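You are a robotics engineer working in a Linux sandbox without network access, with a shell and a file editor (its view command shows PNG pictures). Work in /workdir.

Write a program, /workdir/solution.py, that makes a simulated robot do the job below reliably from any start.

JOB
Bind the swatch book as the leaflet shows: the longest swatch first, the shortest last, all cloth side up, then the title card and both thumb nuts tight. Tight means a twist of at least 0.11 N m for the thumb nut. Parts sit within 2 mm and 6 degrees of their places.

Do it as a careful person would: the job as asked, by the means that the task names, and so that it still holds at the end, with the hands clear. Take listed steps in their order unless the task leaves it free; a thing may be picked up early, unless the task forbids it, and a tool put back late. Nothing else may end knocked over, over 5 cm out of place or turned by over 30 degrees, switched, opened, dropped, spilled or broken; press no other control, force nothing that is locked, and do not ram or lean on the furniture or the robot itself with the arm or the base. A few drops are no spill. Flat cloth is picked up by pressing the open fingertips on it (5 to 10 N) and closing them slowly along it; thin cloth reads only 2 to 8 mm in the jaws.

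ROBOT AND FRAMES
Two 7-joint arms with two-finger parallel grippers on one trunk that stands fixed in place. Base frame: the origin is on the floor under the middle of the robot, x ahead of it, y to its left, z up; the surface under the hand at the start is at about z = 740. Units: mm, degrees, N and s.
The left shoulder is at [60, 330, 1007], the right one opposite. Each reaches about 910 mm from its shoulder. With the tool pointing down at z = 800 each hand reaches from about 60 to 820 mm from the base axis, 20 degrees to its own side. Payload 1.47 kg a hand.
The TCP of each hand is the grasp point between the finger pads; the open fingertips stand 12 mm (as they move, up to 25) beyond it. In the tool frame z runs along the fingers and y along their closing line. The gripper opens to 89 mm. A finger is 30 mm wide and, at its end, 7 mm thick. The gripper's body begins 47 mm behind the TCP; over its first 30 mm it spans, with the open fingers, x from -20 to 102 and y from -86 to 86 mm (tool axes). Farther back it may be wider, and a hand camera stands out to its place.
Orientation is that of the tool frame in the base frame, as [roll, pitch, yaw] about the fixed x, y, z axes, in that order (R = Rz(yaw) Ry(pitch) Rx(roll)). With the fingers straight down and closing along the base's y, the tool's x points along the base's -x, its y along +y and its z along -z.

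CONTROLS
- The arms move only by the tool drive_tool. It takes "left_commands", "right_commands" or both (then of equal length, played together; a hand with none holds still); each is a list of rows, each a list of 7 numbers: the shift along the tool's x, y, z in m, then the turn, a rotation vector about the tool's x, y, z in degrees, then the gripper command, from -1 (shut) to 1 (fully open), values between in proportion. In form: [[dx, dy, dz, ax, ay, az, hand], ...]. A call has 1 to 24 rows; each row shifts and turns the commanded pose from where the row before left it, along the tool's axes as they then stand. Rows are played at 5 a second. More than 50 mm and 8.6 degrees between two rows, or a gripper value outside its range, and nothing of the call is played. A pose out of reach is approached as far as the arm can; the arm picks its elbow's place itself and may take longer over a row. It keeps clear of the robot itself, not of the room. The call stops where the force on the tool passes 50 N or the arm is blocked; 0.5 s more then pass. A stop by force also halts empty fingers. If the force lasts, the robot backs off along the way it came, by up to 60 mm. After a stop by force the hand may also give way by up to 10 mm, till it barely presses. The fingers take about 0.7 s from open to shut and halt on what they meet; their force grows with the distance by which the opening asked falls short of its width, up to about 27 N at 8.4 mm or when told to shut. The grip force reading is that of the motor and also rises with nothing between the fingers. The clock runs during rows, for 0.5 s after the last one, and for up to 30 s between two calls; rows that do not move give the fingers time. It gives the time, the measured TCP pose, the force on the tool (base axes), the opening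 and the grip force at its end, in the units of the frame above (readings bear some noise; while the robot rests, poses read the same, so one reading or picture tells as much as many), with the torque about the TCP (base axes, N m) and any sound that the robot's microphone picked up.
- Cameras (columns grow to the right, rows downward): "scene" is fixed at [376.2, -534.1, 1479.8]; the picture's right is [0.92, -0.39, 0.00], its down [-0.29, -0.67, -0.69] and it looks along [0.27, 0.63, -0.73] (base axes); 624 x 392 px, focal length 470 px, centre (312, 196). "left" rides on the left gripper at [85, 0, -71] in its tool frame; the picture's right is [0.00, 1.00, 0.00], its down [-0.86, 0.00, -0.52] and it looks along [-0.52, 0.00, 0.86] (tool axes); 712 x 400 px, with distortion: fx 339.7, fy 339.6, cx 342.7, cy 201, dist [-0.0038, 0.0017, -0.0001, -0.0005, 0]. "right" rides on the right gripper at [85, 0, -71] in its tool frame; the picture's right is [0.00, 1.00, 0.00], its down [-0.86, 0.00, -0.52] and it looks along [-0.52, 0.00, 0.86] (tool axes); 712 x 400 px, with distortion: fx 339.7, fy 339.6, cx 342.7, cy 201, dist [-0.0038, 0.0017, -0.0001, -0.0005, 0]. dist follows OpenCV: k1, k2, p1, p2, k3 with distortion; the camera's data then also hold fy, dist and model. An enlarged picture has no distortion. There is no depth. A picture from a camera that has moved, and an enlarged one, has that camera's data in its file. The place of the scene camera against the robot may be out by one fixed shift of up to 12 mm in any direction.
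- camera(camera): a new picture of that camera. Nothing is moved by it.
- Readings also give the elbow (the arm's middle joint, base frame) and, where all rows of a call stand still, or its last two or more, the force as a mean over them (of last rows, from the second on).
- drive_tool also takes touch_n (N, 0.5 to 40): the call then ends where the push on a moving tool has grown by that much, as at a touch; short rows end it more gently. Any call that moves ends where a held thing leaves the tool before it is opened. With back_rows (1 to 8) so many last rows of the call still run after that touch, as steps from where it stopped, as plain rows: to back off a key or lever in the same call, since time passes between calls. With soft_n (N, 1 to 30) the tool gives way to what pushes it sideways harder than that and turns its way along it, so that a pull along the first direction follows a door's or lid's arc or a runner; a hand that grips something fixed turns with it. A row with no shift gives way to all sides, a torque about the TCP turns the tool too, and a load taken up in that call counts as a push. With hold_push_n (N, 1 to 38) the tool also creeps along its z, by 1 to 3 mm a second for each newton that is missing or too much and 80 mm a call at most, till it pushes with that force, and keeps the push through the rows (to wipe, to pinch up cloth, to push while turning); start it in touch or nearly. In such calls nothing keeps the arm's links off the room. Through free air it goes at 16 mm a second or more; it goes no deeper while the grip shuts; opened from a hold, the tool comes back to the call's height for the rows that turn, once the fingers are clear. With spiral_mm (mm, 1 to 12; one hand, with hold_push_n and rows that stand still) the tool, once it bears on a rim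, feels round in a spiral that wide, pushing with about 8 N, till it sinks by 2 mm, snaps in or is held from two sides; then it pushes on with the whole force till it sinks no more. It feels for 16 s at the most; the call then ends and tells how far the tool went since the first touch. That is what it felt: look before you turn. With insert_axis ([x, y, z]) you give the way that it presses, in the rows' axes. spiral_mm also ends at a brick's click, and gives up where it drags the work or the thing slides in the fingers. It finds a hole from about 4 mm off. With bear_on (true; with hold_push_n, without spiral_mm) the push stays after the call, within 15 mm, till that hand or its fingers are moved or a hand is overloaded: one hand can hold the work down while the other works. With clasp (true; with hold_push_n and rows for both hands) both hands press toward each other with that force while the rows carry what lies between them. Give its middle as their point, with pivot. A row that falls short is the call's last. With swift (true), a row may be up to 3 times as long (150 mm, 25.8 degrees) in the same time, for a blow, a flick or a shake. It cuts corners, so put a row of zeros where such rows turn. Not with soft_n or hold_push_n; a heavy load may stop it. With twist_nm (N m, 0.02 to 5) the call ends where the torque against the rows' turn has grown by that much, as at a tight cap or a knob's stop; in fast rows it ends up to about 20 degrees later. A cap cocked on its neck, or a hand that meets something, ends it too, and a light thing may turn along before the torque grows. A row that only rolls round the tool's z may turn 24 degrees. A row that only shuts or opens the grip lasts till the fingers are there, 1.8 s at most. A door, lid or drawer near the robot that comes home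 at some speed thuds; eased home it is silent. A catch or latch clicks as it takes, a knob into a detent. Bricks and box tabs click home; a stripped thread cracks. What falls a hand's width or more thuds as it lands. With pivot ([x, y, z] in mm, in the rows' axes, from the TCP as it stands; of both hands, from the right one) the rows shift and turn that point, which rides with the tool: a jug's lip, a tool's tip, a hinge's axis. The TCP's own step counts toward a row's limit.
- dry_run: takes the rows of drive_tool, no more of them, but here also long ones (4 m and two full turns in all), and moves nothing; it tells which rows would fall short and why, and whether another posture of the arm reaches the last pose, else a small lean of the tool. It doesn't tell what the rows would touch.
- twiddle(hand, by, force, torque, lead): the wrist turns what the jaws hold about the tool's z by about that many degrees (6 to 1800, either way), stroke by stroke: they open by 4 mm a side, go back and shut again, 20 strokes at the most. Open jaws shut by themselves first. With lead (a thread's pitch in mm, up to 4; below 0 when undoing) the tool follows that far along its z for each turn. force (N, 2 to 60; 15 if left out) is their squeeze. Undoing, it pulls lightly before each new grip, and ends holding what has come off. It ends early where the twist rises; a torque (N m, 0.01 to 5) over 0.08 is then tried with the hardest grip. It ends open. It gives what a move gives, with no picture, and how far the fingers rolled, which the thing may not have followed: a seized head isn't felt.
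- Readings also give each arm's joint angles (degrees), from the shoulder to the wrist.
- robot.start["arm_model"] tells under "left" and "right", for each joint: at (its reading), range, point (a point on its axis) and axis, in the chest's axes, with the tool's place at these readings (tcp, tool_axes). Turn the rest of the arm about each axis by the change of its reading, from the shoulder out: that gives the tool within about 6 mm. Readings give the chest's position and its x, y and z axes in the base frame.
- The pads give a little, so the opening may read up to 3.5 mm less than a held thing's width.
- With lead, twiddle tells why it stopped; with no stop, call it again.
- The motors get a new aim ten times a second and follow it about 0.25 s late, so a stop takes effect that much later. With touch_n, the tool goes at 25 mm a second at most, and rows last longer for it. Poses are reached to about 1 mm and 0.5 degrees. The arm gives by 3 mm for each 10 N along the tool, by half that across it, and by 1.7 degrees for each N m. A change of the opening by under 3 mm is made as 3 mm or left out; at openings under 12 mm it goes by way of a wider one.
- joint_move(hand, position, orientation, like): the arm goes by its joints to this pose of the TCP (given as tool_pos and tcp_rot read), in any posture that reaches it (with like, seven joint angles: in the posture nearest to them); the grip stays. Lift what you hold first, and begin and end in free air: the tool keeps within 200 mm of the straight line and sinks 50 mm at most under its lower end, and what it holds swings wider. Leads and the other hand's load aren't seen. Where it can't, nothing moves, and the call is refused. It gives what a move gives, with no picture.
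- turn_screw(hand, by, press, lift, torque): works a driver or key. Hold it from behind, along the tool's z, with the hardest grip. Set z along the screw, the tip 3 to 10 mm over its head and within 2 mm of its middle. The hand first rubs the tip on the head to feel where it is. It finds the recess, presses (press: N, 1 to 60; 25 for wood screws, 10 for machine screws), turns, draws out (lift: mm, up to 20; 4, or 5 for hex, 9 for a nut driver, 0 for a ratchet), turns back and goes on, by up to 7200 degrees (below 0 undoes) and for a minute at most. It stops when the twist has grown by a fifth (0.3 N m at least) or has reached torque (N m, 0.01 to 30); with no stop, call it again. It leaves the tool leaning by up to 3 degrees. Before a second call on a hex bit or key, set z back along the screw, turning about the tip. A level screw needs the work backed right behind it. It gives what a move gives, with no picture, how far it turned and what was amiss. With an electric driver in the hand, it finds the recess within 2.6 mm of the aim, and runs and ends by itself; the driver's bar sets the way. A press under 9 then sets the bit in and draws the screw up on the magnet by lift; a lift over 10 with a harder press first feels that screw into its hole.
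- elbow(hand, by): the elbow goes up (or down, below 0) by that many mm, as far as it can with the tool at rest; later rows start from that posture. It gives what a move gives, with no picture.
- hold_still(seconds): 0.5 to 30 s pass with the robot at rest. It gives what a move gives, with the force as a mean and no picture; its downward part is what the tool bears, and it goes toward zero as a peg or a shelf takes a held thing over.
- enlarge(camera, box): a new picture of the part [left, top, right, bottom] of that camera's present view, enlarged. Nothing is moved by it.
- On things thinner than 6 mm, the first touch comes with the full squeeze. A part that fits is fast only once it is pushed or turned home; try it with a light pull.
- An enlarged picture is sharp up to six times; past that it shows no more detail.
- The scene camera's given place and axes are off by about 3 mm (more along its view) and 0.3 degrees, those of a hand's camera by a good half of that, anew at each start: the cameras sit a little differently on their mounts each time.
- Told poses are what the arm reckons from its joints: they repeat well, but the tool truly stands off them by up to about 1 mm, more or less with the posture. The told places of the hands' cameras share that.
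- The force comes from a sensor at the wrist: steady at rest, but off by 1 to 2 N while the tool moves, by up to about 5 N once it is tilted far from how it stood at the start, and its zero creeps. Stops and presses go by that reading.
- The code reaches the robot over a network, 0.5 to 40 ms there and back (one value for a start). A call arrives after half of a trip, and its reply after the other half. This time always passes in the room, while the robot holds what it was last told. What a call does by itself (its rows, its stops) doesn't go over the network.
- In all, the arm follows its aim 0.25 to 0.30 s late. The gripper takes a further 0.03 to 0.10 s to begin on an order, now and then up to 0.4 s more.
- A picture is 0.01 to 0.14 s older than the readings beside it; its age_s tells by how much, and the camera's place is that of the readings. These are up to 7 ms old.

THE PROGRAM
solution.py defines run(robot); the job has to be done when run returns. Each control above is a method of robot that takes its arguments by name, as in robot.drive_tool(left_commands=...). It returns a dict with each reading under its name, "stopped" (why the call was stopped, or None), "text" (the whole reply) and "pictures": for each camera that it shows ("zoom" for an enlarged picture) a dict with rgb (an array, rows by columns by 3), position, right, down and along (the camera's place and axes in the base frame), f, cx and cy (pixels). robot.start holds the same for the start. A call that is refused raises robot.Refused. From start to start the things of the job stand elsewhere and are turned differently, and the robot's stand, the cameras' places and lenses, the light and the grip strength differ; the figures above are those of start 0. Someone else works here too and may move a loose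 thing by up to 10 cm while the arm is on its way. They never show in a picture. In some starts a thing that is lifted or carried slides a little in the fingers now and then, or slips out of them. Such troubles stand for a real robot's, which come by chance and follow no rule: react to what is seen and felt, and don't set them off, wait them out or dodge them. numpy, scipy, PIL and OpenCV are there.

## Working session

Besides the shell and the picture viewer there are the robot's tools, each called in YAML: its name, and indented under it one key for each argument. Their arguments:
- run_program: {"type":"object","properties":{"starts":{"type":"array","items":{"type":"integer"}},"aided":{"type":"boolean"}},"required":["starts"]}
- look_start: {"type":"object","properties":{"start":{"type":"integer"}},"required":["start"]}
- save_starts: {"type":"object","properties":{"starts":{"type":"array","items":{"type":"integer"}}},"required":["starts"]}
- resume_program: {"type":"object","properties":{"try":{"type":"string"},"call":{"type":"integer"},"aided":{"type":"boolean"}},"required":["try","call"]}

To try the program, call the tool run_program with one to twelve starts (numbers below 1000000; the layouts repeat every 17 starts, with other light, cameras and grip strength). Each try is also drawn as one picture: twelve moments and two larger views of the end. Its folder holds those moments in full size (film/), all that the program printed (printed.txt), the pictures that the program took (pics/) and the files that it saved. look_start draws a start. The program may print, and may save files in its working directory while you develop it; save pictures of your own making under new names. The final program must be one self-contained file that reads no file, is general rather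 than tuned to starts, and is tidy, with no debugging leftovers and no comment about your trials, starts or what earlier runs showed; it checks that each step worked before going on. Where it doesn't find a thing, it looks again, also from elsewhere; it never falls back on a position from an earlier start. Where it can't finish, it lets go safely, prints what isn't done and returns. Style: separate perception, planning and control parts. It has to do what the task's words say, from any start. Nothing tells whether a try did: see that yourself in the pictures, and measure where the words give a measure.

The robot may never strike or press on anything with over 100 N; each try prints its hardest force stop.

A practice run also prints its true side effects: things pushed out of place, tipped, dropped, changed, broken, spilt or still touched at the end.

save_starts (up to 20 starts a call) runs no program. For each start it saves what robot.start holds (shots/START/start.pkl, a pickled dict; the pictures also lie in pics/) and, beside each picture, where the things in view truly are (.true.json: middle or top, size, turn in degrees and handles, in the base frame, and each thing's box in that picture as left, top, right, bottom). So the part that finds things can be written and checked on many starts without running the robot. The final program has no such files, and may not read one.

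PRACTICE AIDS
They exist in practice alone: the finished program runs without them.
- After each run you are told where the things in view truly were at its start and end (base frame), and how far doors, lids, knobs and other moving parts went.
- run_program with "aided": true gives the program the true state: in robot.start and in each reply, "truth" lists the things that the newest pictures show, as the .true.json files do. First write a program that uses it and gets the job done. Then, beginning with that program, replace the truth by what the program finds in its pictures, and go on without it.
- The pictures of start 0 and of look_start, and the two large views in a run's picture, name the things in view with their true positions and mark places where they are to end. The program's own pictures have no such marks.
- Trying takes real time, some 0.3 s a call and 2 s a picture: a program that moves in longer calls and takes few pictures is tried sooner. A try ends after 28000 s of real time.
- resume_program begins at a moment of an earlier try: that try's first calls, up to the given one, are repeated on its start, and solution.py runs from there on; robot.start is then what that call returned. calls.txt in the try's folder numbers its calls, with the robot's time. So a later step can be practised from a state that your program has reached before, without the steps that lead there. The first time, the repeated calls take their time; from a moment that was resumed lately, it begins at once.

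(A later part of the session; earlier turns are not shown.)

```bash
cd /workdir && ls -la . src dev runs && cat src/a_head.py && cat src/b_fit.py
```

```text
.:
total 36
drwxr-xr-x  8 agent agent 4096 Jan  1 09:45 .
drwxr-xr-x 22 root  root  4096 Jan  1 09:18 ..
drwxr-xr-x  2 agent agent 4096 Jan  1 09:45 dev
drwxr-xr-x  2 agent agent 4096 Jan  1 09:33 pics
drwxr-xr-x 12 agent agent 4096 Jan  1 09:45 runs
drwxr-xr-x 19 agent agent 4096 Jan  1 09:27 shots
-rw-r--r--  1 agent agent 4054 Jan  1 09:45 solution.py
drwxr-xr-x  2 agent agent 4096 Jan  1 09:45 src
drwxr-xr-x  3 agent agent 4096 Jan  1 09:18 start0

dev:
total 40
drwxr-xr-x 2 agent agent 4096 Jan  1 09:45 .
drwxr-xr-x 8 agent agent 4096 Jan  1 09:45 ..
-rw-r--r-- 1 agent agent 2834 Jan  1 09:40 base.py
-rw-r--r-- 1 agent agent 1403 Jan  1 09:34 e1.py
-rw-r--r-- 1 agent agent  904 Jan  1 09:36 e2.py
-rw-r--r-- 1 agent agent 1718 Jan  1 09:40 e3.py
-rw-r--r-- 1 agent agent 1220 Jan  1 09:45 e4.py
-rw-r--r-- 1 agent agent 1578 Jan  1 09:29 kin.py
-rw-r--r-- 1 agent agent  528 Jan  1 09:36 sheet.py
-rw-r--r-- 1 agent agent  731 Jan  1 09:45 t_finger.py

runs:
total 48
drwxr-xr-x 12 agent agent 4096 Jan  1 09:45 .
drwxr-xr-x  8 agent agent 4096 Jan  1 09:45 ..
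drwxr-xr-x  3 agent agent 4096 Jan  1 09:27 002_start1
drwxr-xr-x  4 agent agent 4096 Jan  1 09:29 003_start0
drwxr-xr-x  4 agent agent 4096 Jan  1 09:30 004_start0
drwxr-xr-x  4 agent agent 4096 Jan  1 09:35 005_start0
drwxr-xr-x  4 agent agent 4096 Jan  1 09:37 006_start0
drwxr-xr-x  4 agent agent 4096 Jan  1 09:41 007_start0
drwxr-xr-x  4 agent agent 4096 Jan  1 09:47 008_start1
drwxr-xr-x  4 agent agent 4096 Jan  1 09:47 008_start11
drwxr-xr-x  4 agent agent 4096 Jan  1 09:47 008_start2
drwxr-xr-x  4 agent agent 4096 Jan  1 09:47 008_start7

src:
total 28
drwxr-xr-x 2 agent agent 4096 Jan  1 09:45 .
drwxr-xr-x 8 agent agent 4096 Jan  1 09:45 ..
-rw-r--r-- 1 agent agent 4497 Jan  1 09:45 a_head.py
-rw-r--r-- 1 agent agent 9350 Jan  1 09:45 b_fit.py
"""Binds the swatch book: swatches from the longest to the shortest, the title card, two thumb nuts.

Parts of this file:
  dimensions   of the parts and of the gripper
  perception   finds cards, posts, nuts and the leaflet in the hand cameras' pictures
  planning     chooses the hand, the grip and the places to look from and to put things down
  control      moves the arms
  the job      the steps, each with its check and its remedy

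Lengths are in mm and angles in degrees. A pose is a 4 x 4 matrix in the base frame.
"""
from dataclasses import dataclass, field
from itertools import combinations, product

import cv2
import numpy as np
from scipy import ndimage
from scipy.spatial import ConvexHull
from scipy.spatial.transform import Rotation

# ======================================================================================
# Dimensions
# ======================================================================================

# A card's frame lies on its top face midway between the holes: x to the header's end, z up.
SWATCHES = 9
CARD_WIDTH, CARD_THICKNESS = 58.0, 3.0
HEADER_END, CLOTH_START = 14.0, -9.0
HOLE_SPACING, HOLE_RADIUS = 36.0, 3.05
TITLE_LENGTH, TITLE_TEXT = 52.0, -24.5

# The book's frame lies midway between the tips of the posts, turned like the cards on them.
POST_HEIGHT = 38.0
POST_PROFILE = ((1.35, 0.0), (2.5, -2.0), (2.5, -8.0))        # (radius, height) of the tip
BACK_SPAN, BACK_WIDTH, BACK_THICKNESS = (-191.0, 17.0), 68.0, 3.5
RAIL_WIDTH, RAIL_HEIGHT = 8.5, 5.0
BOARD_MIDDLE, BOARD_SIZE, BOARD_THICKNESS = -56.0, (320.0, 860.0), 9.0
BLOCK_HEIGHT = 8.0                                            # the cards wait on small blocks
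LEAFLET_WIDTH, LEAFLET_LENGTH, LEAFLET_LEAN = 420.0, 297.0, 27.0

# A nut's frame lies in its middle, z along its bore.
NUT_RADIUS, NUT_HEIGHT, NUT_MOUTH = 8.5, 14.0, 3.6
NUT_PROFILE = ((7.5, 7.0), (8.35, 6.0), (8.35, -6.0), (7.5, -7.0))

TABLE_ABOUT = 740.0
HANDS = ("left", "right")
OPEN = 88.9
FINGER_HALF_WIDTH, FINGER_THICKNESS = 15.0, 7.0
CAMERA_PLACE = np.array([85.0, 0.0, -71.0])
UP = np.array([0.0, 0.0, 1.0])


def tip_reach(opening):
    """How far the fingertips stand beyond the TCP; the fingers swing on 55 mm links."""
    return np.sqrt(55.0 ** 2 - (opening / 2 - 9.0) ** 2) - 29.85


def gripper_boxes(opening):
    """The gripper as boxes (low corner, high corner) in the tool frame."""
    inner, tip, half = opening / 2, tip_reach(opening), FINGER_HALF_WIDTH
    one_side = [((-half, inner, tip - 18), (half, inner + FINGER_THICKNESS, tip)),
                ((-half, inner, tip - 36), (half, inner + 13, tip - 18)),
                ((-half, inner, tip - 62), (half, inner + 28, tip - 36)),
                ((-20, 0, -77), (20, inner + 42, -47))]
    other_side = [((lo[0], -hi[1], lo[2]), (hi[0], -lo[1], hi[2])) for lo, hi in one_side]
    body = [((-38, -52, -160), (38, 52, -77)), ((60, -20, -110), (108, 20, -47))]
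    return np.array(one_side + other_side + body, float)


# ======================================================================================
# Poses
# ======================================================================================

def unit(v):
    return v / (np.linalg.norm(v, axis=-1, keepdims=True) + 1e-12)


def shift(x=0.0, y=0.0, z=0.0):
    pose = np.eye(4)
    pose[:3, 3] = x, y, z
    return pose


def turn(x=0.0, y=0.0, z=0.0):
    """A turn given as a rotation vector."""
    pose = np.eye(4)
    pose[:3, :3] = Rotation.from_rotvec([x, y, z], degrees=True).as_matrix()
    return pose


def level_pose(point, heading=0.0):
    return shift(*point) @ turn(z=heading)


def inverse(pose):
    return np.linalg.inv(pose)


def carry(pose, points):
    """Points given in the pose's own axes, in the axes that the pose is given in."""
    return np.asarray(points, float) @ pose[:3, :3].T + pose[:3, 3]


def raised(pose, height):
    return shift(z=height) @ pose


def heading_of(direction):
    return np.degrees(np.arctan2(direction[1], direction[0]))


def angle_between(a, b):
    return np.degrees(np.arccos(np.clip(unit(a) @ unit(b), -1, 1)))


def rotation_vector(pose):
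    return Rotation.from_matrix(pose[:3, :3]).as_rotvec(degrees=True)


def swing(a, b):
    """The shortest turn that takes direction a to direction b."""
    return turn(*unit(np.cross(a, b)) * angle_between(a, b))


def distance(a, b):
    return np.linalg.norm(a[:3, 3] - b[:3, 3])


def corners(low, high):
    return np.array(list(product(*zip(low, high))), float)


# ======================================================================================
# Perception: pictures and the fitting of edges
# ======================================================================================

class View:
    """A hand camera's picture with its geometry. Channels: red, green, blue, brassiness."""

    def __init__(self, picture, tool, opening, mount_error=np.zeros(3)):
        self.tool = tool
        self.axes = np.array([picture["right"], picture["down"], picture["along"]], float)
        self.eye = np.array(picture["position"], float) + tool[:3, :3] @ mount_error
        self.focal = np.array([picture["f"], picture.get("fy", picture["f"])], float)
        self.centre = np.array([picture["cx"], picture["cy"]], float)
        self.distortion = np.array(picture.get("dist", np.zeros(5)), float)
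        rgb = cv2.GaussianBlur(np.asarray(picture["rgb"], np.float32), (0, 0), 0.6)
        brass = (rgb[..., 0] - rgb[..., 2]) / (rgb[..., 0] + rgb[..., 2] + 12)
        self.image = np.dstack([rgb, brass])
        self.free = np.ones(brass.shape, np.uint8)
        self.free[:2] = self.free[-2:] = self.free[:, :2] = self.free[:, -2:] = 0
        if opening is not None:
            for low, high in gripper_boxes(opening)[:8]:
                self.paint(self.free, carry(tool, corners(low - 1, high + 1)), 0)

    def depth(self, points):
        return (points - self.eye) @ self.axes[2]

    def project(self, points):
        local = (points - self.eye) @ self.axes.T
        flat = np.clip(local[..., :2] / np.maximum(local[..., 2:], 1.0), -3, 3)
        x, y = flat[..., 0], flat[..., 1]
        k1, k2, p1, p2, k3 = self.distortion
        r2 = x * x + y * y
        radial = 1 + r2 * (k1 + r2 * (k2 + r2 * k3))
        bent = np.stack([x * radial + 2 * p1 * x * y + p2 * (r2 + 2 * x * x),
                         y * radial + p1 * (r2 + 2 * y * y) + 2 * p2 * x * y], -1)
        return bent * self.focal + self.centre

    def at_height(self, pixel, z):
        """Where the ray of a pixel passes the height z."""
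        ray = np.append((np.asarray(pixel) - self.centre) / self.focal, 1.0) @ self.axes
        return self.eye + ray * (z - self.eye[2]) / min(ray[2], -1e-3)

    def paint(self, mask, points, value):
        outline = cv2.convexHull(np.round(self.project(points)).astype(np.int32))
        cv2.fillConvexPoly(mask, outline, value)

    def sample(self, pixels):
        """The channels at a table of pixels, and which of them the gripper leaves in sight."""
        pixels = np.ascontiguousarray(pixels, np.float32)
        values = cv2.remap(self.image, pixels, None, cv2.INTER_LINEAR, borderMode=cv2.BORDER_REPLICATE)
        return values, cv2.remap(self.free, pixels, None, cv2.INTER_NEAREST) > 0

    def shows(self, points):
        return self.sample(self.project(np.reshape(points, (1, -1, 3))))[1][0]

    def flatten(self, plane, xs, ys):
        """The picture as it lies in a pose's xy plane: rows along xs, columns along ys."""
        grid = np.stack(np.broadcast_arrays(xs[:, None], ys[None, :], 0.0), -1)
        return self.sample(self.project(carry(plane, grid)))


@dataclass
class Edge:
    """A run of points on a thing's edge, with the thing on its left when seen from the camera."""
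    points: np.ndarray
    cue: str               # the thing is "lighter", "darker" or more "brass", or just another "colour"
    wall: float = 0.0      # the depth of the side face under the edge, which blurs it where it shows
    weight: float = 1.0


@dataclass
class Fit:
    pose: np.ndarray
    support: float         # the share of the model's edges that the picture bears out


def straight(a, b, z=0.0, step=1.5):
    count = max(4, int(np.hypot(b[0] - a[0], b[1] - a[1]) / step))
    return np.linspace((*a, z), (*b, z), count)


def ring(radius, z=0.0, y=0.0, count=24):
    angles = np.arange(count) * 2 * np.pi / count
    return np.stack([radius * np.cos(angles), y + radius * np.sin(angles), np.full(count, z)], -1)


def silhouette(view, pose, profile, y=0.0, count=48):
    """The outline of a convex turned part, as points on it."""
    points = np.vstack([ring(radius, z, y, 48) for radius, z in profile])
    pixels = view.project(carry(pose, points))
    order = ConvexHull(pixels, qhull_options="QJ").vertices[::-1]
    order = np.append(order, order[0])
    length = np.append(0, np.cumsum(np.linalg.norm(np.diff(pixels[order], axis=0), axis=1)))
    stations = np.linspace(0, length[-1], count, endpoint=False)
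    return np.stack([np.interp(stations, length, points[order, axis]) for axis in range(3)], -1)


def edge_strength(profiles, cue):
    """How strongly the profiles, which run from inside to outside, change as the cue says."""
    change = profiles[:, :-2] - profiles[:, 2:]
    if cue == "brass":
        return 2 * change[..., 3]
    level = profiles[..., :3].mean(axis=(1, 2))[:, None] + 12
    if cue == "colour":
        return np.linalg.norm(change[..., :3], axis=-1) / np.sqrt(3) / level
    return change[..., :3].mean(-1) / level * (1 if cue == "lighter" else -1)


def edge_normals(view, pose, edge):
    pixels = view.project(carry(pose, edge.points))
    along = unit(np.gradient(pixels, axis=0))
    return pixels, np.stack([-along[:, 1], along[:, 0]], -1)


def trace_edge(view, pose, edge, reach):
    """Seeks the edge across its expected line. For each point: the point, its normal, the pixel found,
    the edge's strength there, the width in which the side face shows, and the edge's weight."""
    pixels, normals = edge_normals(view, pose, edge)
    steps = np.arange(-reach - 2, reach + 3)
    profiles, seen = view.sample(pixels[:, None] + steps[None, :, None] * normals[:, None])
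    profiles = ndimage.uniform_filter1d(profiles, 3, axis=0, mode="nearest")
    strength = edge_strength(profiles, edge.cue)
    nearness = np.exp(-0.5 * (steps[2:-2] / reach) ** 2)
    peak = np.argmax(strength[:, 1:-1] * nearness, axis=1) + 1
    before, best, after = (strength[np.arange(len(peak)), peak + i] for i in (-1, 0, 1))
    offset = steps[peak + 1] + np.clip(0.5 * (after - before) / np.maximum(2 * best - before - after, 1e-6), -1, 1)
    foot = view.project(carry(pose, edge.points - edge.wall * UP))
    face = np.maximum(((foot - pixels) * normals).sum(1), 0)
    best = np.where(seen.all(1), best, np.nan)
    return edge.points, normals, pixels + offset[:, None] * normals, best, face, np.full(len(peak), edge.weight)


def slide_to_edges(view, edges, pose, span):
    """Shifts the pose across the line of sight, by up to span pixels, to where its edges show best."""
    steps = np.linspace(-span, span, 2 * min(int(span), 20) + 1)
    shifts = np.array(list(product(steps, steps)))
    across = np.array([-1, 0, 1]) * max(1.5, steps[1] - steps[0])
    score = np.zeros(len(shifts))
    for edge in edges:
        for pixel, normal in list(zip(*edge_normals(view, pose, edge)))[::2]:
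            profiles, seen = view.sample(pixel + shifts[:, None] + across[None, :, None] * normal)
            score += edge.weight * seen.all(1) * np.tanh(2 * edge_strength(profiles, edge.cue)[:, 0])
    best = shifts[np.argmax(score)] / view.focal * view.depth(pose[:3, 3])
    return shift(*best @ view.axes[:2]) @ pose


def fit_edges(view, model, start, reach=2.0, search=0.0, loose=(20, 20, 20, 10, 10, 10)):
    """Moves a model from its start pose onto the picture's edges. loose tells how uncertain the start is,
    along and about its own axes; search is how far off it may be, reach how far its edges may be then."""
    scale = view.focal[0] / view.depth(start[:3, 3])
    if scale <= 0:
        return Fit(start, 0.0)
    pose = slide_to_edges(view, model(view, start), start, search * scale) if search else start
    loose = np.array(loose, float)
    noise = max(0.35, 0.06 * scale)
    nudges = [shift(*0.1 * axis) for axis in np.eye(3)] + [turn(*0.1 * axis) for axis in np.eye(3)]
    for share in (1.0, 0.6, 0.35, 0.2):
        pixels_wide = int(max(2, share * reach * scale))
        traces = [trace_edge(view, pose, edge, pixels_wide) for edge in model(view, pose)]
        points, normals, found, strength, face, weight = (np.concatenate(part) for part in zip(*traces))
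        seen = np.isfinite(strength)
        strength = np.nan_to_num(strength)
        trust = weight * np.clip(strength / 0.1, 0, 1) ** 2 / (1 + (face / (2 * noise)) ** 2)

        def misses(trial):
            return ((found - view.project(carry(trial, points))) * normals).sum(1)

        for spread in (0.5 * pixels_wide, 0.25 * pixels_wide, 0.1 * pixels_wide):
            miss = misses(pose)
            slopes = np.stack([(miss - misses(pose @ nudge)) / 0.1 for nudge in nudges], -1)
            weights = trust / (1 + (miss / max(spread, noise)) ** 2) / (3 * noise) ** 2
            drift = inverse(start) @ pose
            drift = np.append(drift[:3, 3], rotation_vector(drift))
            step = np.linalg.solve(slopes.T @ (slopes * weights[:, None]) + np.diag(loose ** -2),
                                   slopes.T @ (miss * weights) - drift / loose ** 2)
            pose = pose @ shift(*step[:3]) @ turn(*step[3:])
    miss = misses(pose)
    borne_out = (strength > 0.04) & (miss > -3 * noise) & (miss < 3 * noise + face)
    return Fit(pose, weight[borne_out].sum() / max(weight[seen].sum(), 0.7 * weight.sum()))
```

```bash
cd /workdir && cat dev/base.py && cat dev/e4.py && cat dev/sheet.py && cat dev/kin.py
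```

```text
import numpy as np, pickle
from scipy.spatial.transform import Rotation as Rot
def Rt(pitch=0,yaw=0,spin=180):
    return (Rot.from_euler('z',yaw,degrees=True)*Rot.from_euler('y',-pitch,degrees=True)*Rot.from_euler('z',spin,degrees=True)).as_matrix()@np.diag([-1.,1,-1])
def G(w): return float(np.clip(w/88.9*2-1,-1,1))
class B:
    def __init__(s,robot):
        s.robot=robot; s.r=robot.start; s.g={'left':1,'right':1}; s.log=[]; s.aim={h:s.pose(h) for h in s.g}
    def pose(s,h): return np.array(s.r[h+'_tool_pos']), Rot.from_euler('xyz',s.r[h+'_tcp_rot'],degrees=True).as_matrix()
    def show(s,h,tag=''):
        r=s.r; print(tag,r['time_s'],r[h+'_tool_pos'],r[h+'_tcp_rot'],'F',r[h+'_force'],'T',r[h+'_ft_torque'],'w',r[h+'_width'],r[h+'_finger_force'],'q',r[h+'_joint angles'],(r['stopped'] or '')[:60],[l for l in r['text'].split('\n') if not l.startswith(('left_','right_','chest','time_s','left joints','right joints','truth','stopped'))])
    def rows(s,h,rows,**kw):
        for i in range(0,len(rows),24):
            s.r=s.robot.drive_tool(**{h+'_commands':rows[i:i+24]},**kw)
            if s.r['stopped']: break
    def goto(s,h,p,R=None,w=None,step=40,wait=0,tag='goto',**kw):
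        p0,R0=s.aim[h]; p=np.array(p,float)
        if R is None: R=R0
        if w is not None: s.g[h]=G(w)
        rv=Rot.from_matrix(R0.T@R).as_rotvec(degrees=True)
        n=int(max(np.ceil(np.linalg.norm(p-p0)/step),np.ceil(np.linalg.norm(rv)/8),1))
        rows=[];Rc=R0
        for i in range(n):
            rows.append([float(v) for v in list(Rc.T@(p-p0)/n/1000)+list(rv/n)+[s.g[h]]]); Rc=Rc@Rot.from_rotvec(rv/n,degrees=True).as_matrix()
        s.rows(h,rows+[[0]*6+[s.g[h]]]*wait,**kw); s.show(h,tag+' '+str(np.round(p,1)))
        if s.r['stopped']:
            d=(p-p0)/np.linalg.norm(p-p0); p=p0+d*(d@(s.pose(h)[0]-p0))
        s.aim[h]=(p,R)
    def roll(s,h,a):
        n=int(np.ceil(abs(a)/22)); s.rows(h,[[0,0,0,0,0,a/n,s.g[h]]]*n); s.show(h,'roll'); s.aim[h]=(s.aim[h][0],s.aim[h][1]@Rot.from_euler('z',a,degrees=True).as_matrix())
    def grip(s,h,w):
        s.g[h]=G(w); s.rows(h,[[0]*6+[s.g[h]]]*2); s.show(h,'grip %s'%w)
    def pic(s,h,box=None,tag=''):
        r=s.robot.camera(camera=h) if box is None else s.robot.enlarge(camera=h,box=[int(b) for b in box])
        p=list(r['pictures'].values())[0]; s.log.append((tag,p,{k:v for k,v in s.r.items() if k!='pictures'},r.get('truth','stopped'))); return p
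    def zoom(s,h,P,mm,tag=''):
        p,R=s.pose(h); c=p+R@[85,0,-71]; ax=np.array([[0,1,0],[-.857,0,-.516],[-.516,0,.857]])@R.T
        d=ax@(np.array(P)-c); u,v=342.7+339.7*d[0]/d[2],201+339.7*d[1]/d[2]; w=max(60,339.7*mm/2/d[2]); hh=w*400/712
        u=np.clip(u,w,712-w); v=np.clip(v,hh,400-hh)
        return s.pic(h,[u-w,v-hh,u+w,v+hh],tag)
    def save(s): pickle.dump(s.log,open('log.pkl','wb'))
def run(robot):
    b=B(robot)
    T={t['name']:np.array(t['centre']) for t in robot.start['truth']}
    bk=T['book back']; off=bk-[628,134,770]
    b.roll('left',-180); b.roll('right',180)
    b.goto('left',[330,500,1000],Rt(0)); b.goto('right',[330,-500,1000],Rt(0))
    for h,ys in (('left',(550,270)),('right',(-290,-10))):
        for p,lean in (([430,ys[0],980],20),([620,ys[0],980],20),([690,ys[0],980],35),([690,ys[1],980],35),([620,ys[1],980],20),([430,ys[1],980],20)):
            b.goto(h,p,Rt(lean),wait=1); b.pic(h,tag='survey '+h)
        P=np.array([604,334.5,760.] if h=='left' else [659,-155.7,760.])+off
        for lean,yaw in ((0,0),(0,90),(0,-90),(0,130),(0,-130),(20,0),(-15,0)):
            R=Rt(lean,yaw); b.goto(h,P-R@[30,0,50],Rt(0),tag='mid')
            b.goto(h,P-R@[30,0,50],R,wait=2); b.zoom(h,P,110,'cal '+h)
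        b.goto(h,P+[0,0,100],Rt(0))
        if h=='left':
            P=np.array([715,134,790.])+off
            for lean,yaw,x in ((0,0,0),(0,0,55),(20,0,40),(0,90,0)):
                R=Rt(lean,yaw); b.goto(h,P-R@[x,0,35],R,wait=2); b.zoom(h,P,90,'posts')
        b.goto(h,[430,np.sign(ys[0])*300,1000],Rt(0))
        b.goto(h,[330,np.sign(ys[0])*500,1000],Rt(0))
    b.save()
import cv2,numpy as np,pickle,sys
def sheet(ims,out='/workdir/pics/m.png',cols=2,size=(712,400)):
    ims=[cv2.resize(np.ascontiguousarray(i),size,interpolation=cv2.INTER_AREA) for i in ims]
    while len(ims)%cols: ims.append(ims[0]*0)
    cv2.imwrite(out,np.vstack([np.hstack(ims[i:i+cols]) for i in range(0,len(ims),cols)])[:,:,::-1])
if __name__=='__main__':
    L=pickle.load(open(sys.argv[1]+'/log.pkl','rb'))
    idx=eval(sys.argv[2]); sheet([L[i][1]['rgb'] for i in idx],cols=int(sys.argv[3]) if len(sys.argv)>3 else 2)
import numpy as np, pickle
from scipy.spatial.transform import Rotation as Rot
class Arm:
    def __init__(s, start, hand):
        m=start['arm_model'][hand]
        C=np.array(start['chest axes']).T; c=np.array(start['chest position'])
        s.q0=np.array(m['at']); s.lim=np.array(m['range'])
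        s.pt=np.array(m['point'])@C.T+c; ax=np.array(m['axis'])@C.T; s.ax=ax/np.linalg.norm(ax,axis=1)[:,None]
        s.tcp=C@np.array(m['tcp'])+c; s.R=Rot.from_matrix(C@np.array(m['tool_axes']).T).as_matrix()
    def fk(s,q):
        R=np.eye(3); t=np.zeros(3); P=[];A=[]
        for i in range(7):
            P.append(R@s.pt[i]+t); A.append(R@s.ax[i])
            Ri=Rot.from_rotvec(s.ax[i]*np.radians(q[i]-s.q0[i])).as_matrix()
            t=t+R@(s.pt[i]-Ri@s.pt[i]); R=R@Ri
        return R@s.tcp+t, R@s.R, np.array(P), np.array(A)
    def ik(s,p,R,q=None,it=200):
        q=np.array(s.q0 if q is None else q,float)
        for _ in range(it):
            pp,RR,P,A=s.fk(q)
            e=np.r_[p-pp,200*Rot.from_matrix(R@RR.T).as_rotvec()]
            if np.linalg.norm(e)<0.05: break
            J=np.vstack([np.cross(A,pp-P).T,200*A.T])
            dq=J.T@np.linalg.solve(J@J.T+100*np.eye(6),e)
            dq*=min(1,0.2/np.abs(dq).max())
            q=np.clip(q+np.degrees(dq),s.lim[:,0],s.lim[:,1])
        return q,np.linalg.norm(e)
if __name__=='__main__':
    st=pickle.load(open('shots/0/start.pkl','rb'))
    a=Arm(st,'left')
    print(a.fk(a.q0)[:2])
    R=np.diag([-1.,1,-1])
    for x in (700,750,770,780,790,800):
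        print(x,a.ik(np.array([x,330,770.]),R))
```

```bash
cd /workdir && python3 -c "
import pickle,numpy as np
for s in (1,2,7,11):
    L=pickle.load(open(f'runs/008_start{s}/log.pkl','rb'))
    print(s,len(L))
    for i,(tag,p,r,t) in enumerate(L):
        h='left' if ('left' in tag or tag=='posts') else 'right'
        from scipy.spatial.transform import Rotation as R
        Rm=R.from_euler('xyz',r[h+'_tcp_rot'],degrees=True).as_matrix()
        off=Rm.T@(np.array(p['position'])-r[h+'_tool_pos'])
        ax=np.array([p['right'],p['down'],p['along']])@Rm
        if s==1 or i in (0,20): print(i,tag,r[h+'_tool_pos'],r[h+'_tcp_rot'],off.round(2),ax[2].round(4),ax[0].round(4),round(p['f'],1),round(p['cx'],1),round(p['cy'],1), p['rgb'].shape)
"; python3 dev/sheet.py runs/008_start7 "[0,1,2,3,4,5,17,18,19,20,21,22]" 3
```

```text
1 30
0 survey left [429.8, 549.8, 979.8] [179.8, -19.9, -0.1] [ 84.65   0.45 -70.5 ] [-0.5178 -0.0012  0.8554] [-1.7e-03  1.0e+00  5.0e-04] 339.7 342.7 201.0 (400, 712, 3)
1 survey left [620.2, 549.3, 979.5] [-180.0, -19.9, -0.1] [ 84.75   0.1  -70.78] [-5.168e-01 -5.000e-04  8.561e-01] [-8.e-04  1.e+00  1.e-04] 339.7 342.7 201.0 (400, 712, 3)
2 survey left [690.0, 549.7, 979.6] [-179.8, -34.9, -0.3] [ 84.56   0.3  -70.87] [-5.175e-01  4.000e-04  8.557e-01] [-7.e-04  1.e+00 -9.e-04] 339.7 342.7 201.0 (400, 712, 3)
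3 survey left [689.9, 269.8, 979.8] [-179.8, -35.0, -0.1] [ 84.56   0.3  -70.56] [-5.172e-01  5.000e-04  8.558e-01] [-0.0011  1.     -0.0012] 339.7 342.7 201.0 (400, 712, 3)
4 survey left [619.3, 269.1, 979.3] [-179.9, -20.0, -0.3] [ 84.78   0.19 -70.35] [-5.174e-01  3.000e-04  8.557e-01] [-6.e-04  1.e+00 -8.e-04] 339.7 342.7 201.0 (400, 712, 3)
5 survey left [430.2, 269.8, 979.2] [-179.9, -20.1, 0.1] [ 84.4    0.27 -70.6 ] [-5.184e-01 -3.000e-04  8.551e-01] [-5.e-04  1.e+00  1.e-04] 339.7 342.7 201.0 (400, 712, 3)
6 cal left [524.1, 334.3, 809.8] [-179.9, -0.1, 0.0] [ 85.02   0.38 -70.25] [-0.5179 -0.      0.8554] [-5.e-04  1.e+00 -2.e-04] 848.3 358.6 297.4 (398, 712, 3)
7 cal left [553.8, 304.0, 809.9] [-179.9, 0.1, 90.1] [ 84.68  -0.27 -70.25] [-0.5164 -0.001   0.8564] [-1.7e-03  1.0e+00  1.0e-04] 842.9 354.9 300.7 (398, 712, 3)
8 cal left [553.7, 363.8, 810.0] [-179.9, 0.1, -90.1] [ 85.28   0.33 -70.25] [-0.5167 -0.0015  0.8561] [-1.9e-03  1.0e+00  6.0e-04] 848.3 358.6 295.0 (398, 712, 3)
9 cal left [573.4, 311.4, 809.4] [-180.0, -0.1, 130.2] [ 85.23  -0.48 -70.15] [-0.5176 -0.0013  0.8557] [-2.000e-03  9.999e-01  5.000e-04] 848.3 357.3 297.4 (398, 712, 3)
10 cal left [573.2, 357.2, 809.5] [-179.9, 0.0, -130.1] [ 85.77   0.2  -70.6 ] [-0.5167 -0.0012  0.8562] [-2.0000e-03  1.0001e+00  3.0000e-04] 848.3 356.1 295.0 (398, 712, 3)
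11 cal left [508.5, 334.6, 796.0] [180.0, -19.9, -0.1] [ 84.62   0.2  -70.72] [-0.5172  0.      0.8559] [-7.e-04  1.e+00 -4.e-04] 842.9 356.1 298.1 (398, 712, 3)
12 cal left [537.9, 333.9, 815.1] [-179.8, 15.0, -0.1] [ 84.49   0.38 -70.26] [-0.5172 -0.0012  0.8559] [-5.e-04  1.e+00  1.e-03] 843.4 359.9 293.3 (398, 712, 3)
13 posts [665.4, 133.9, 824.5] [-180.0, 0.2, -0.1] [ 84.55   0.15 -70.7 ] [-5.171e-01 -2.000e-04  8.559e-01] [-5.e-04  1.e+00  0.e+00] 1053.8 357.8 52.8 (398, 712, 3)
14 posts [610.4, 134.0, 824.4] [-180.0, 0.2, -0.1] [ 84.36   0.35 -70.49] [-5.168e-01 -4.000e-04  8.562e-01] [-3.e-04  1.e+00  3.e-04] 826.8 358.5 421.8 (398, 712, 3)
15 posts [615.2, 133.5, 808.7] [-179.9, -20.1, 0.1] [ 8.465e+01 -3.000e-02 -7.040e+01] [-0.5179 -0.0011  0.8555] [-1.3e-03  1.0e+00  5.0e-04] 893.3 358.8 329.0 (398, 712, 3)
16 posts [665.2, 134.1, 823.9] [180.0, 0.1, 90.0] [ 84.98  -0.4  -70.85] [-0.5171 -0.0012  0.8559] [-1.6e-03  1.0e+00  4.0e-04] 1053.8 359.4 52.8 (398, 712, 3)
17 survey right [429.8, -290.1, 980.2] [179.9, -20.1, 0.0] [ 8.55e+01 -8.00e-02 -7.04e+01] [-5.183e-01 -5.000e-04  8.552e-01] [-1.9e-03  1.0e+00 -6.0e-04] 339.7 342.7 201.0 (400, 712, 3)
18 survey right [620.6, -290.7, 980.0] [179.9, -20.0, 0.0] [ 85.12  -0.28 -70.43] [-5.171e-01 -3.000e-04  8.559e-01] [-1.4e-03  1.0e+00 -6.0e-04] 339.7 342.7 201.0 (400, 712, 3)
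19 survey right [690.2, -290.5, 979.9] [179.9, -35.0, 0.0] [ 85.53  -0.28 -70.37] [-5.176e-01 -5.000e-04  8.555e-01] [-1.1e-03  1.0e+00 -1.0e-04] 339.7 342.7 201.0 (400, 712, 3)
20 survey right [689.9, -10.3, 979.5] [179.9, -35.0, 0.0] [ 8.528e+01  2.000e-02 -7.018e+01] [-5.17e-01  2.00e-04  8.56e-01] [-9.e-04  1.e+00 -7.e-04] 339.7 342.7 201.0 (400, 712, 3)
21 survey right [619.7, -10.0, 980.1] [-179.9, -19.9, 0.0] [ 85.44   0.18 -70.63] [-0.5168 -0.001   0.856 ] [-2.1e-03  1.0e+00 -1.0e-04] 339.7 342.7 201.0 (400, 712, 3)
22 survey right [429.7, -10.2, 979.6] [-179.9, -20.0, 0.0] [ 85.57  -0.12 -70.48] [-5.176e-01 -2.000e-04  8.556e-01] [-9.e-04  1.e+00 -2.e-04] 339.7 342.7 201.0 (400, 712, 3)
23 cal right [578.9, -156.7, 809.8] [180.0, 0.2, 0.2] [ 85.56  -0.1  -70.4 ] [-0.5181 -0.0011  0.8553] [-9.e-04  1.e+00  8.e-04] 842.9 362.4 298.1 (398, 712, 3)
24 cal right [608.4, -186.4, 809.8] [179.9, 0.2, 90.1] [ 85.15   0.57 -70.5 ] [-0.5174 -0.0009  0.8558] [-5.e-04  1.e+00  6.e-04] 847.9 353.6 302.5 (398, 712, 3)
25 cal right [608.8, -126.4, 809.5] [179.8, 0.1, -90.1] [ 84.88  -0.4  -70.95] [-5.167e-01 -8.000e-04  8.561e-01] [-9.e-04  1.e+00  3.e-04] 848.8 359.9 292.6 (398, 712, 3)
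26 cal right [628.3, -179.6, 809.7] [-179.8, 0.0, 130.0] [ 8.491e+01 -1.000e-02 -7.060e+01] [-5.166e-01  1.000e-04  8.562e-01] [-5.e-04  1.e+00 -5.e-04] 842.9 352.4 300.7 (398, 712, 3)
27 cal right [628.1, -133.1, 810.2] [-180.0, 0.1, -129.9] [ 84.8   -0.23 -70.65] [-0.5172 -0.0011  0.8559] [-1.5e-03  1.0e+00  4.0e-04] 848.3 356.1 297.4 (398, 712, 3)
28 cal right [563.2, -156.8, 796.3] [179.9, -19.8, 0.0] [ 8.544e+01  2.000e-02 -7.053e+01] [-0.5175 -0.0012  0.8557] [-1.8e-03  1.0e+00  2.0e-04] 842.9 364.9 300.7 (398, 712, 3)
29 cal right [592.5, -156.6, 815.5] [179.9, 15.0, 0.1] [ 85.41  -0.1  -70.72] [-0.5178 -0.0012  0.8556] [-1.4e-03  1.0e+00  6.0e-04] 842.9 363.7 298.1 (398, 712, 3)
2 30
0 survey left [430.1, 550.7, 981.0] [180.0, -19.9, -0.2] [ 84.84  -0.69 -70.43] [-5.169e-01 -1.000e-04  8.561e-01] [-1.e-04  1.e+00  1.e-04] 339.7 342.7 201.0 (400, 712, 3)
20 survey right [690.0, -10.0, 980.0] [179.8, -35.1, 0.0] [ 84.81   0.25 -70.93] [-5.176e-01  6.000e-04  8.557e-01] [-2.e-04  1.e+00 -8.e-04] 339.7 342.7 201.0 (400, 712, 3)
7 30
0 survey left [430.1, 549.7, 980.6] [-179.7, -20.0, -0.1] [ 85.22   1.03 -70.41] [-5.17e-01 -4.00e-04  8.56e-01] [-6.e-04  1.e+00 -0.e+00] 339.7 342.7 201.0 (400, 712, 3)
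20 survey right [690.7, -10.1, 980.1] [180.0, -35.1, -0.2] [ 85.32  -0.4  -70.45] [-5.168e-01  7.000e-04  8.562e-01] [ 3.e-04  1.e+00 -5.e-04] 339.7 342.7 201.0 (400, 712, 3)
11 30
0 survey left [430.5, 549.2, 979.9] [-180.0, -20.0, 0.0] [ 85.47   0.8  -70.52] [-0.5151 -0.0011  0.8571] [-1.6e-03  1.0e+00  3.0e-04] 339.7 342.7 201.0 (400, 712, 3)
20 survey right [689.9, -10.0, 978.9] [179.8, -34.9, -0.1] [ 84.83  -0.1  -70.92] [-5.153e-01 -7.000e-04  8.570e-01] [1.e-04 1.e+00 9.e-04] 339.7 342.7 201.0 (400, 712, 3)
```

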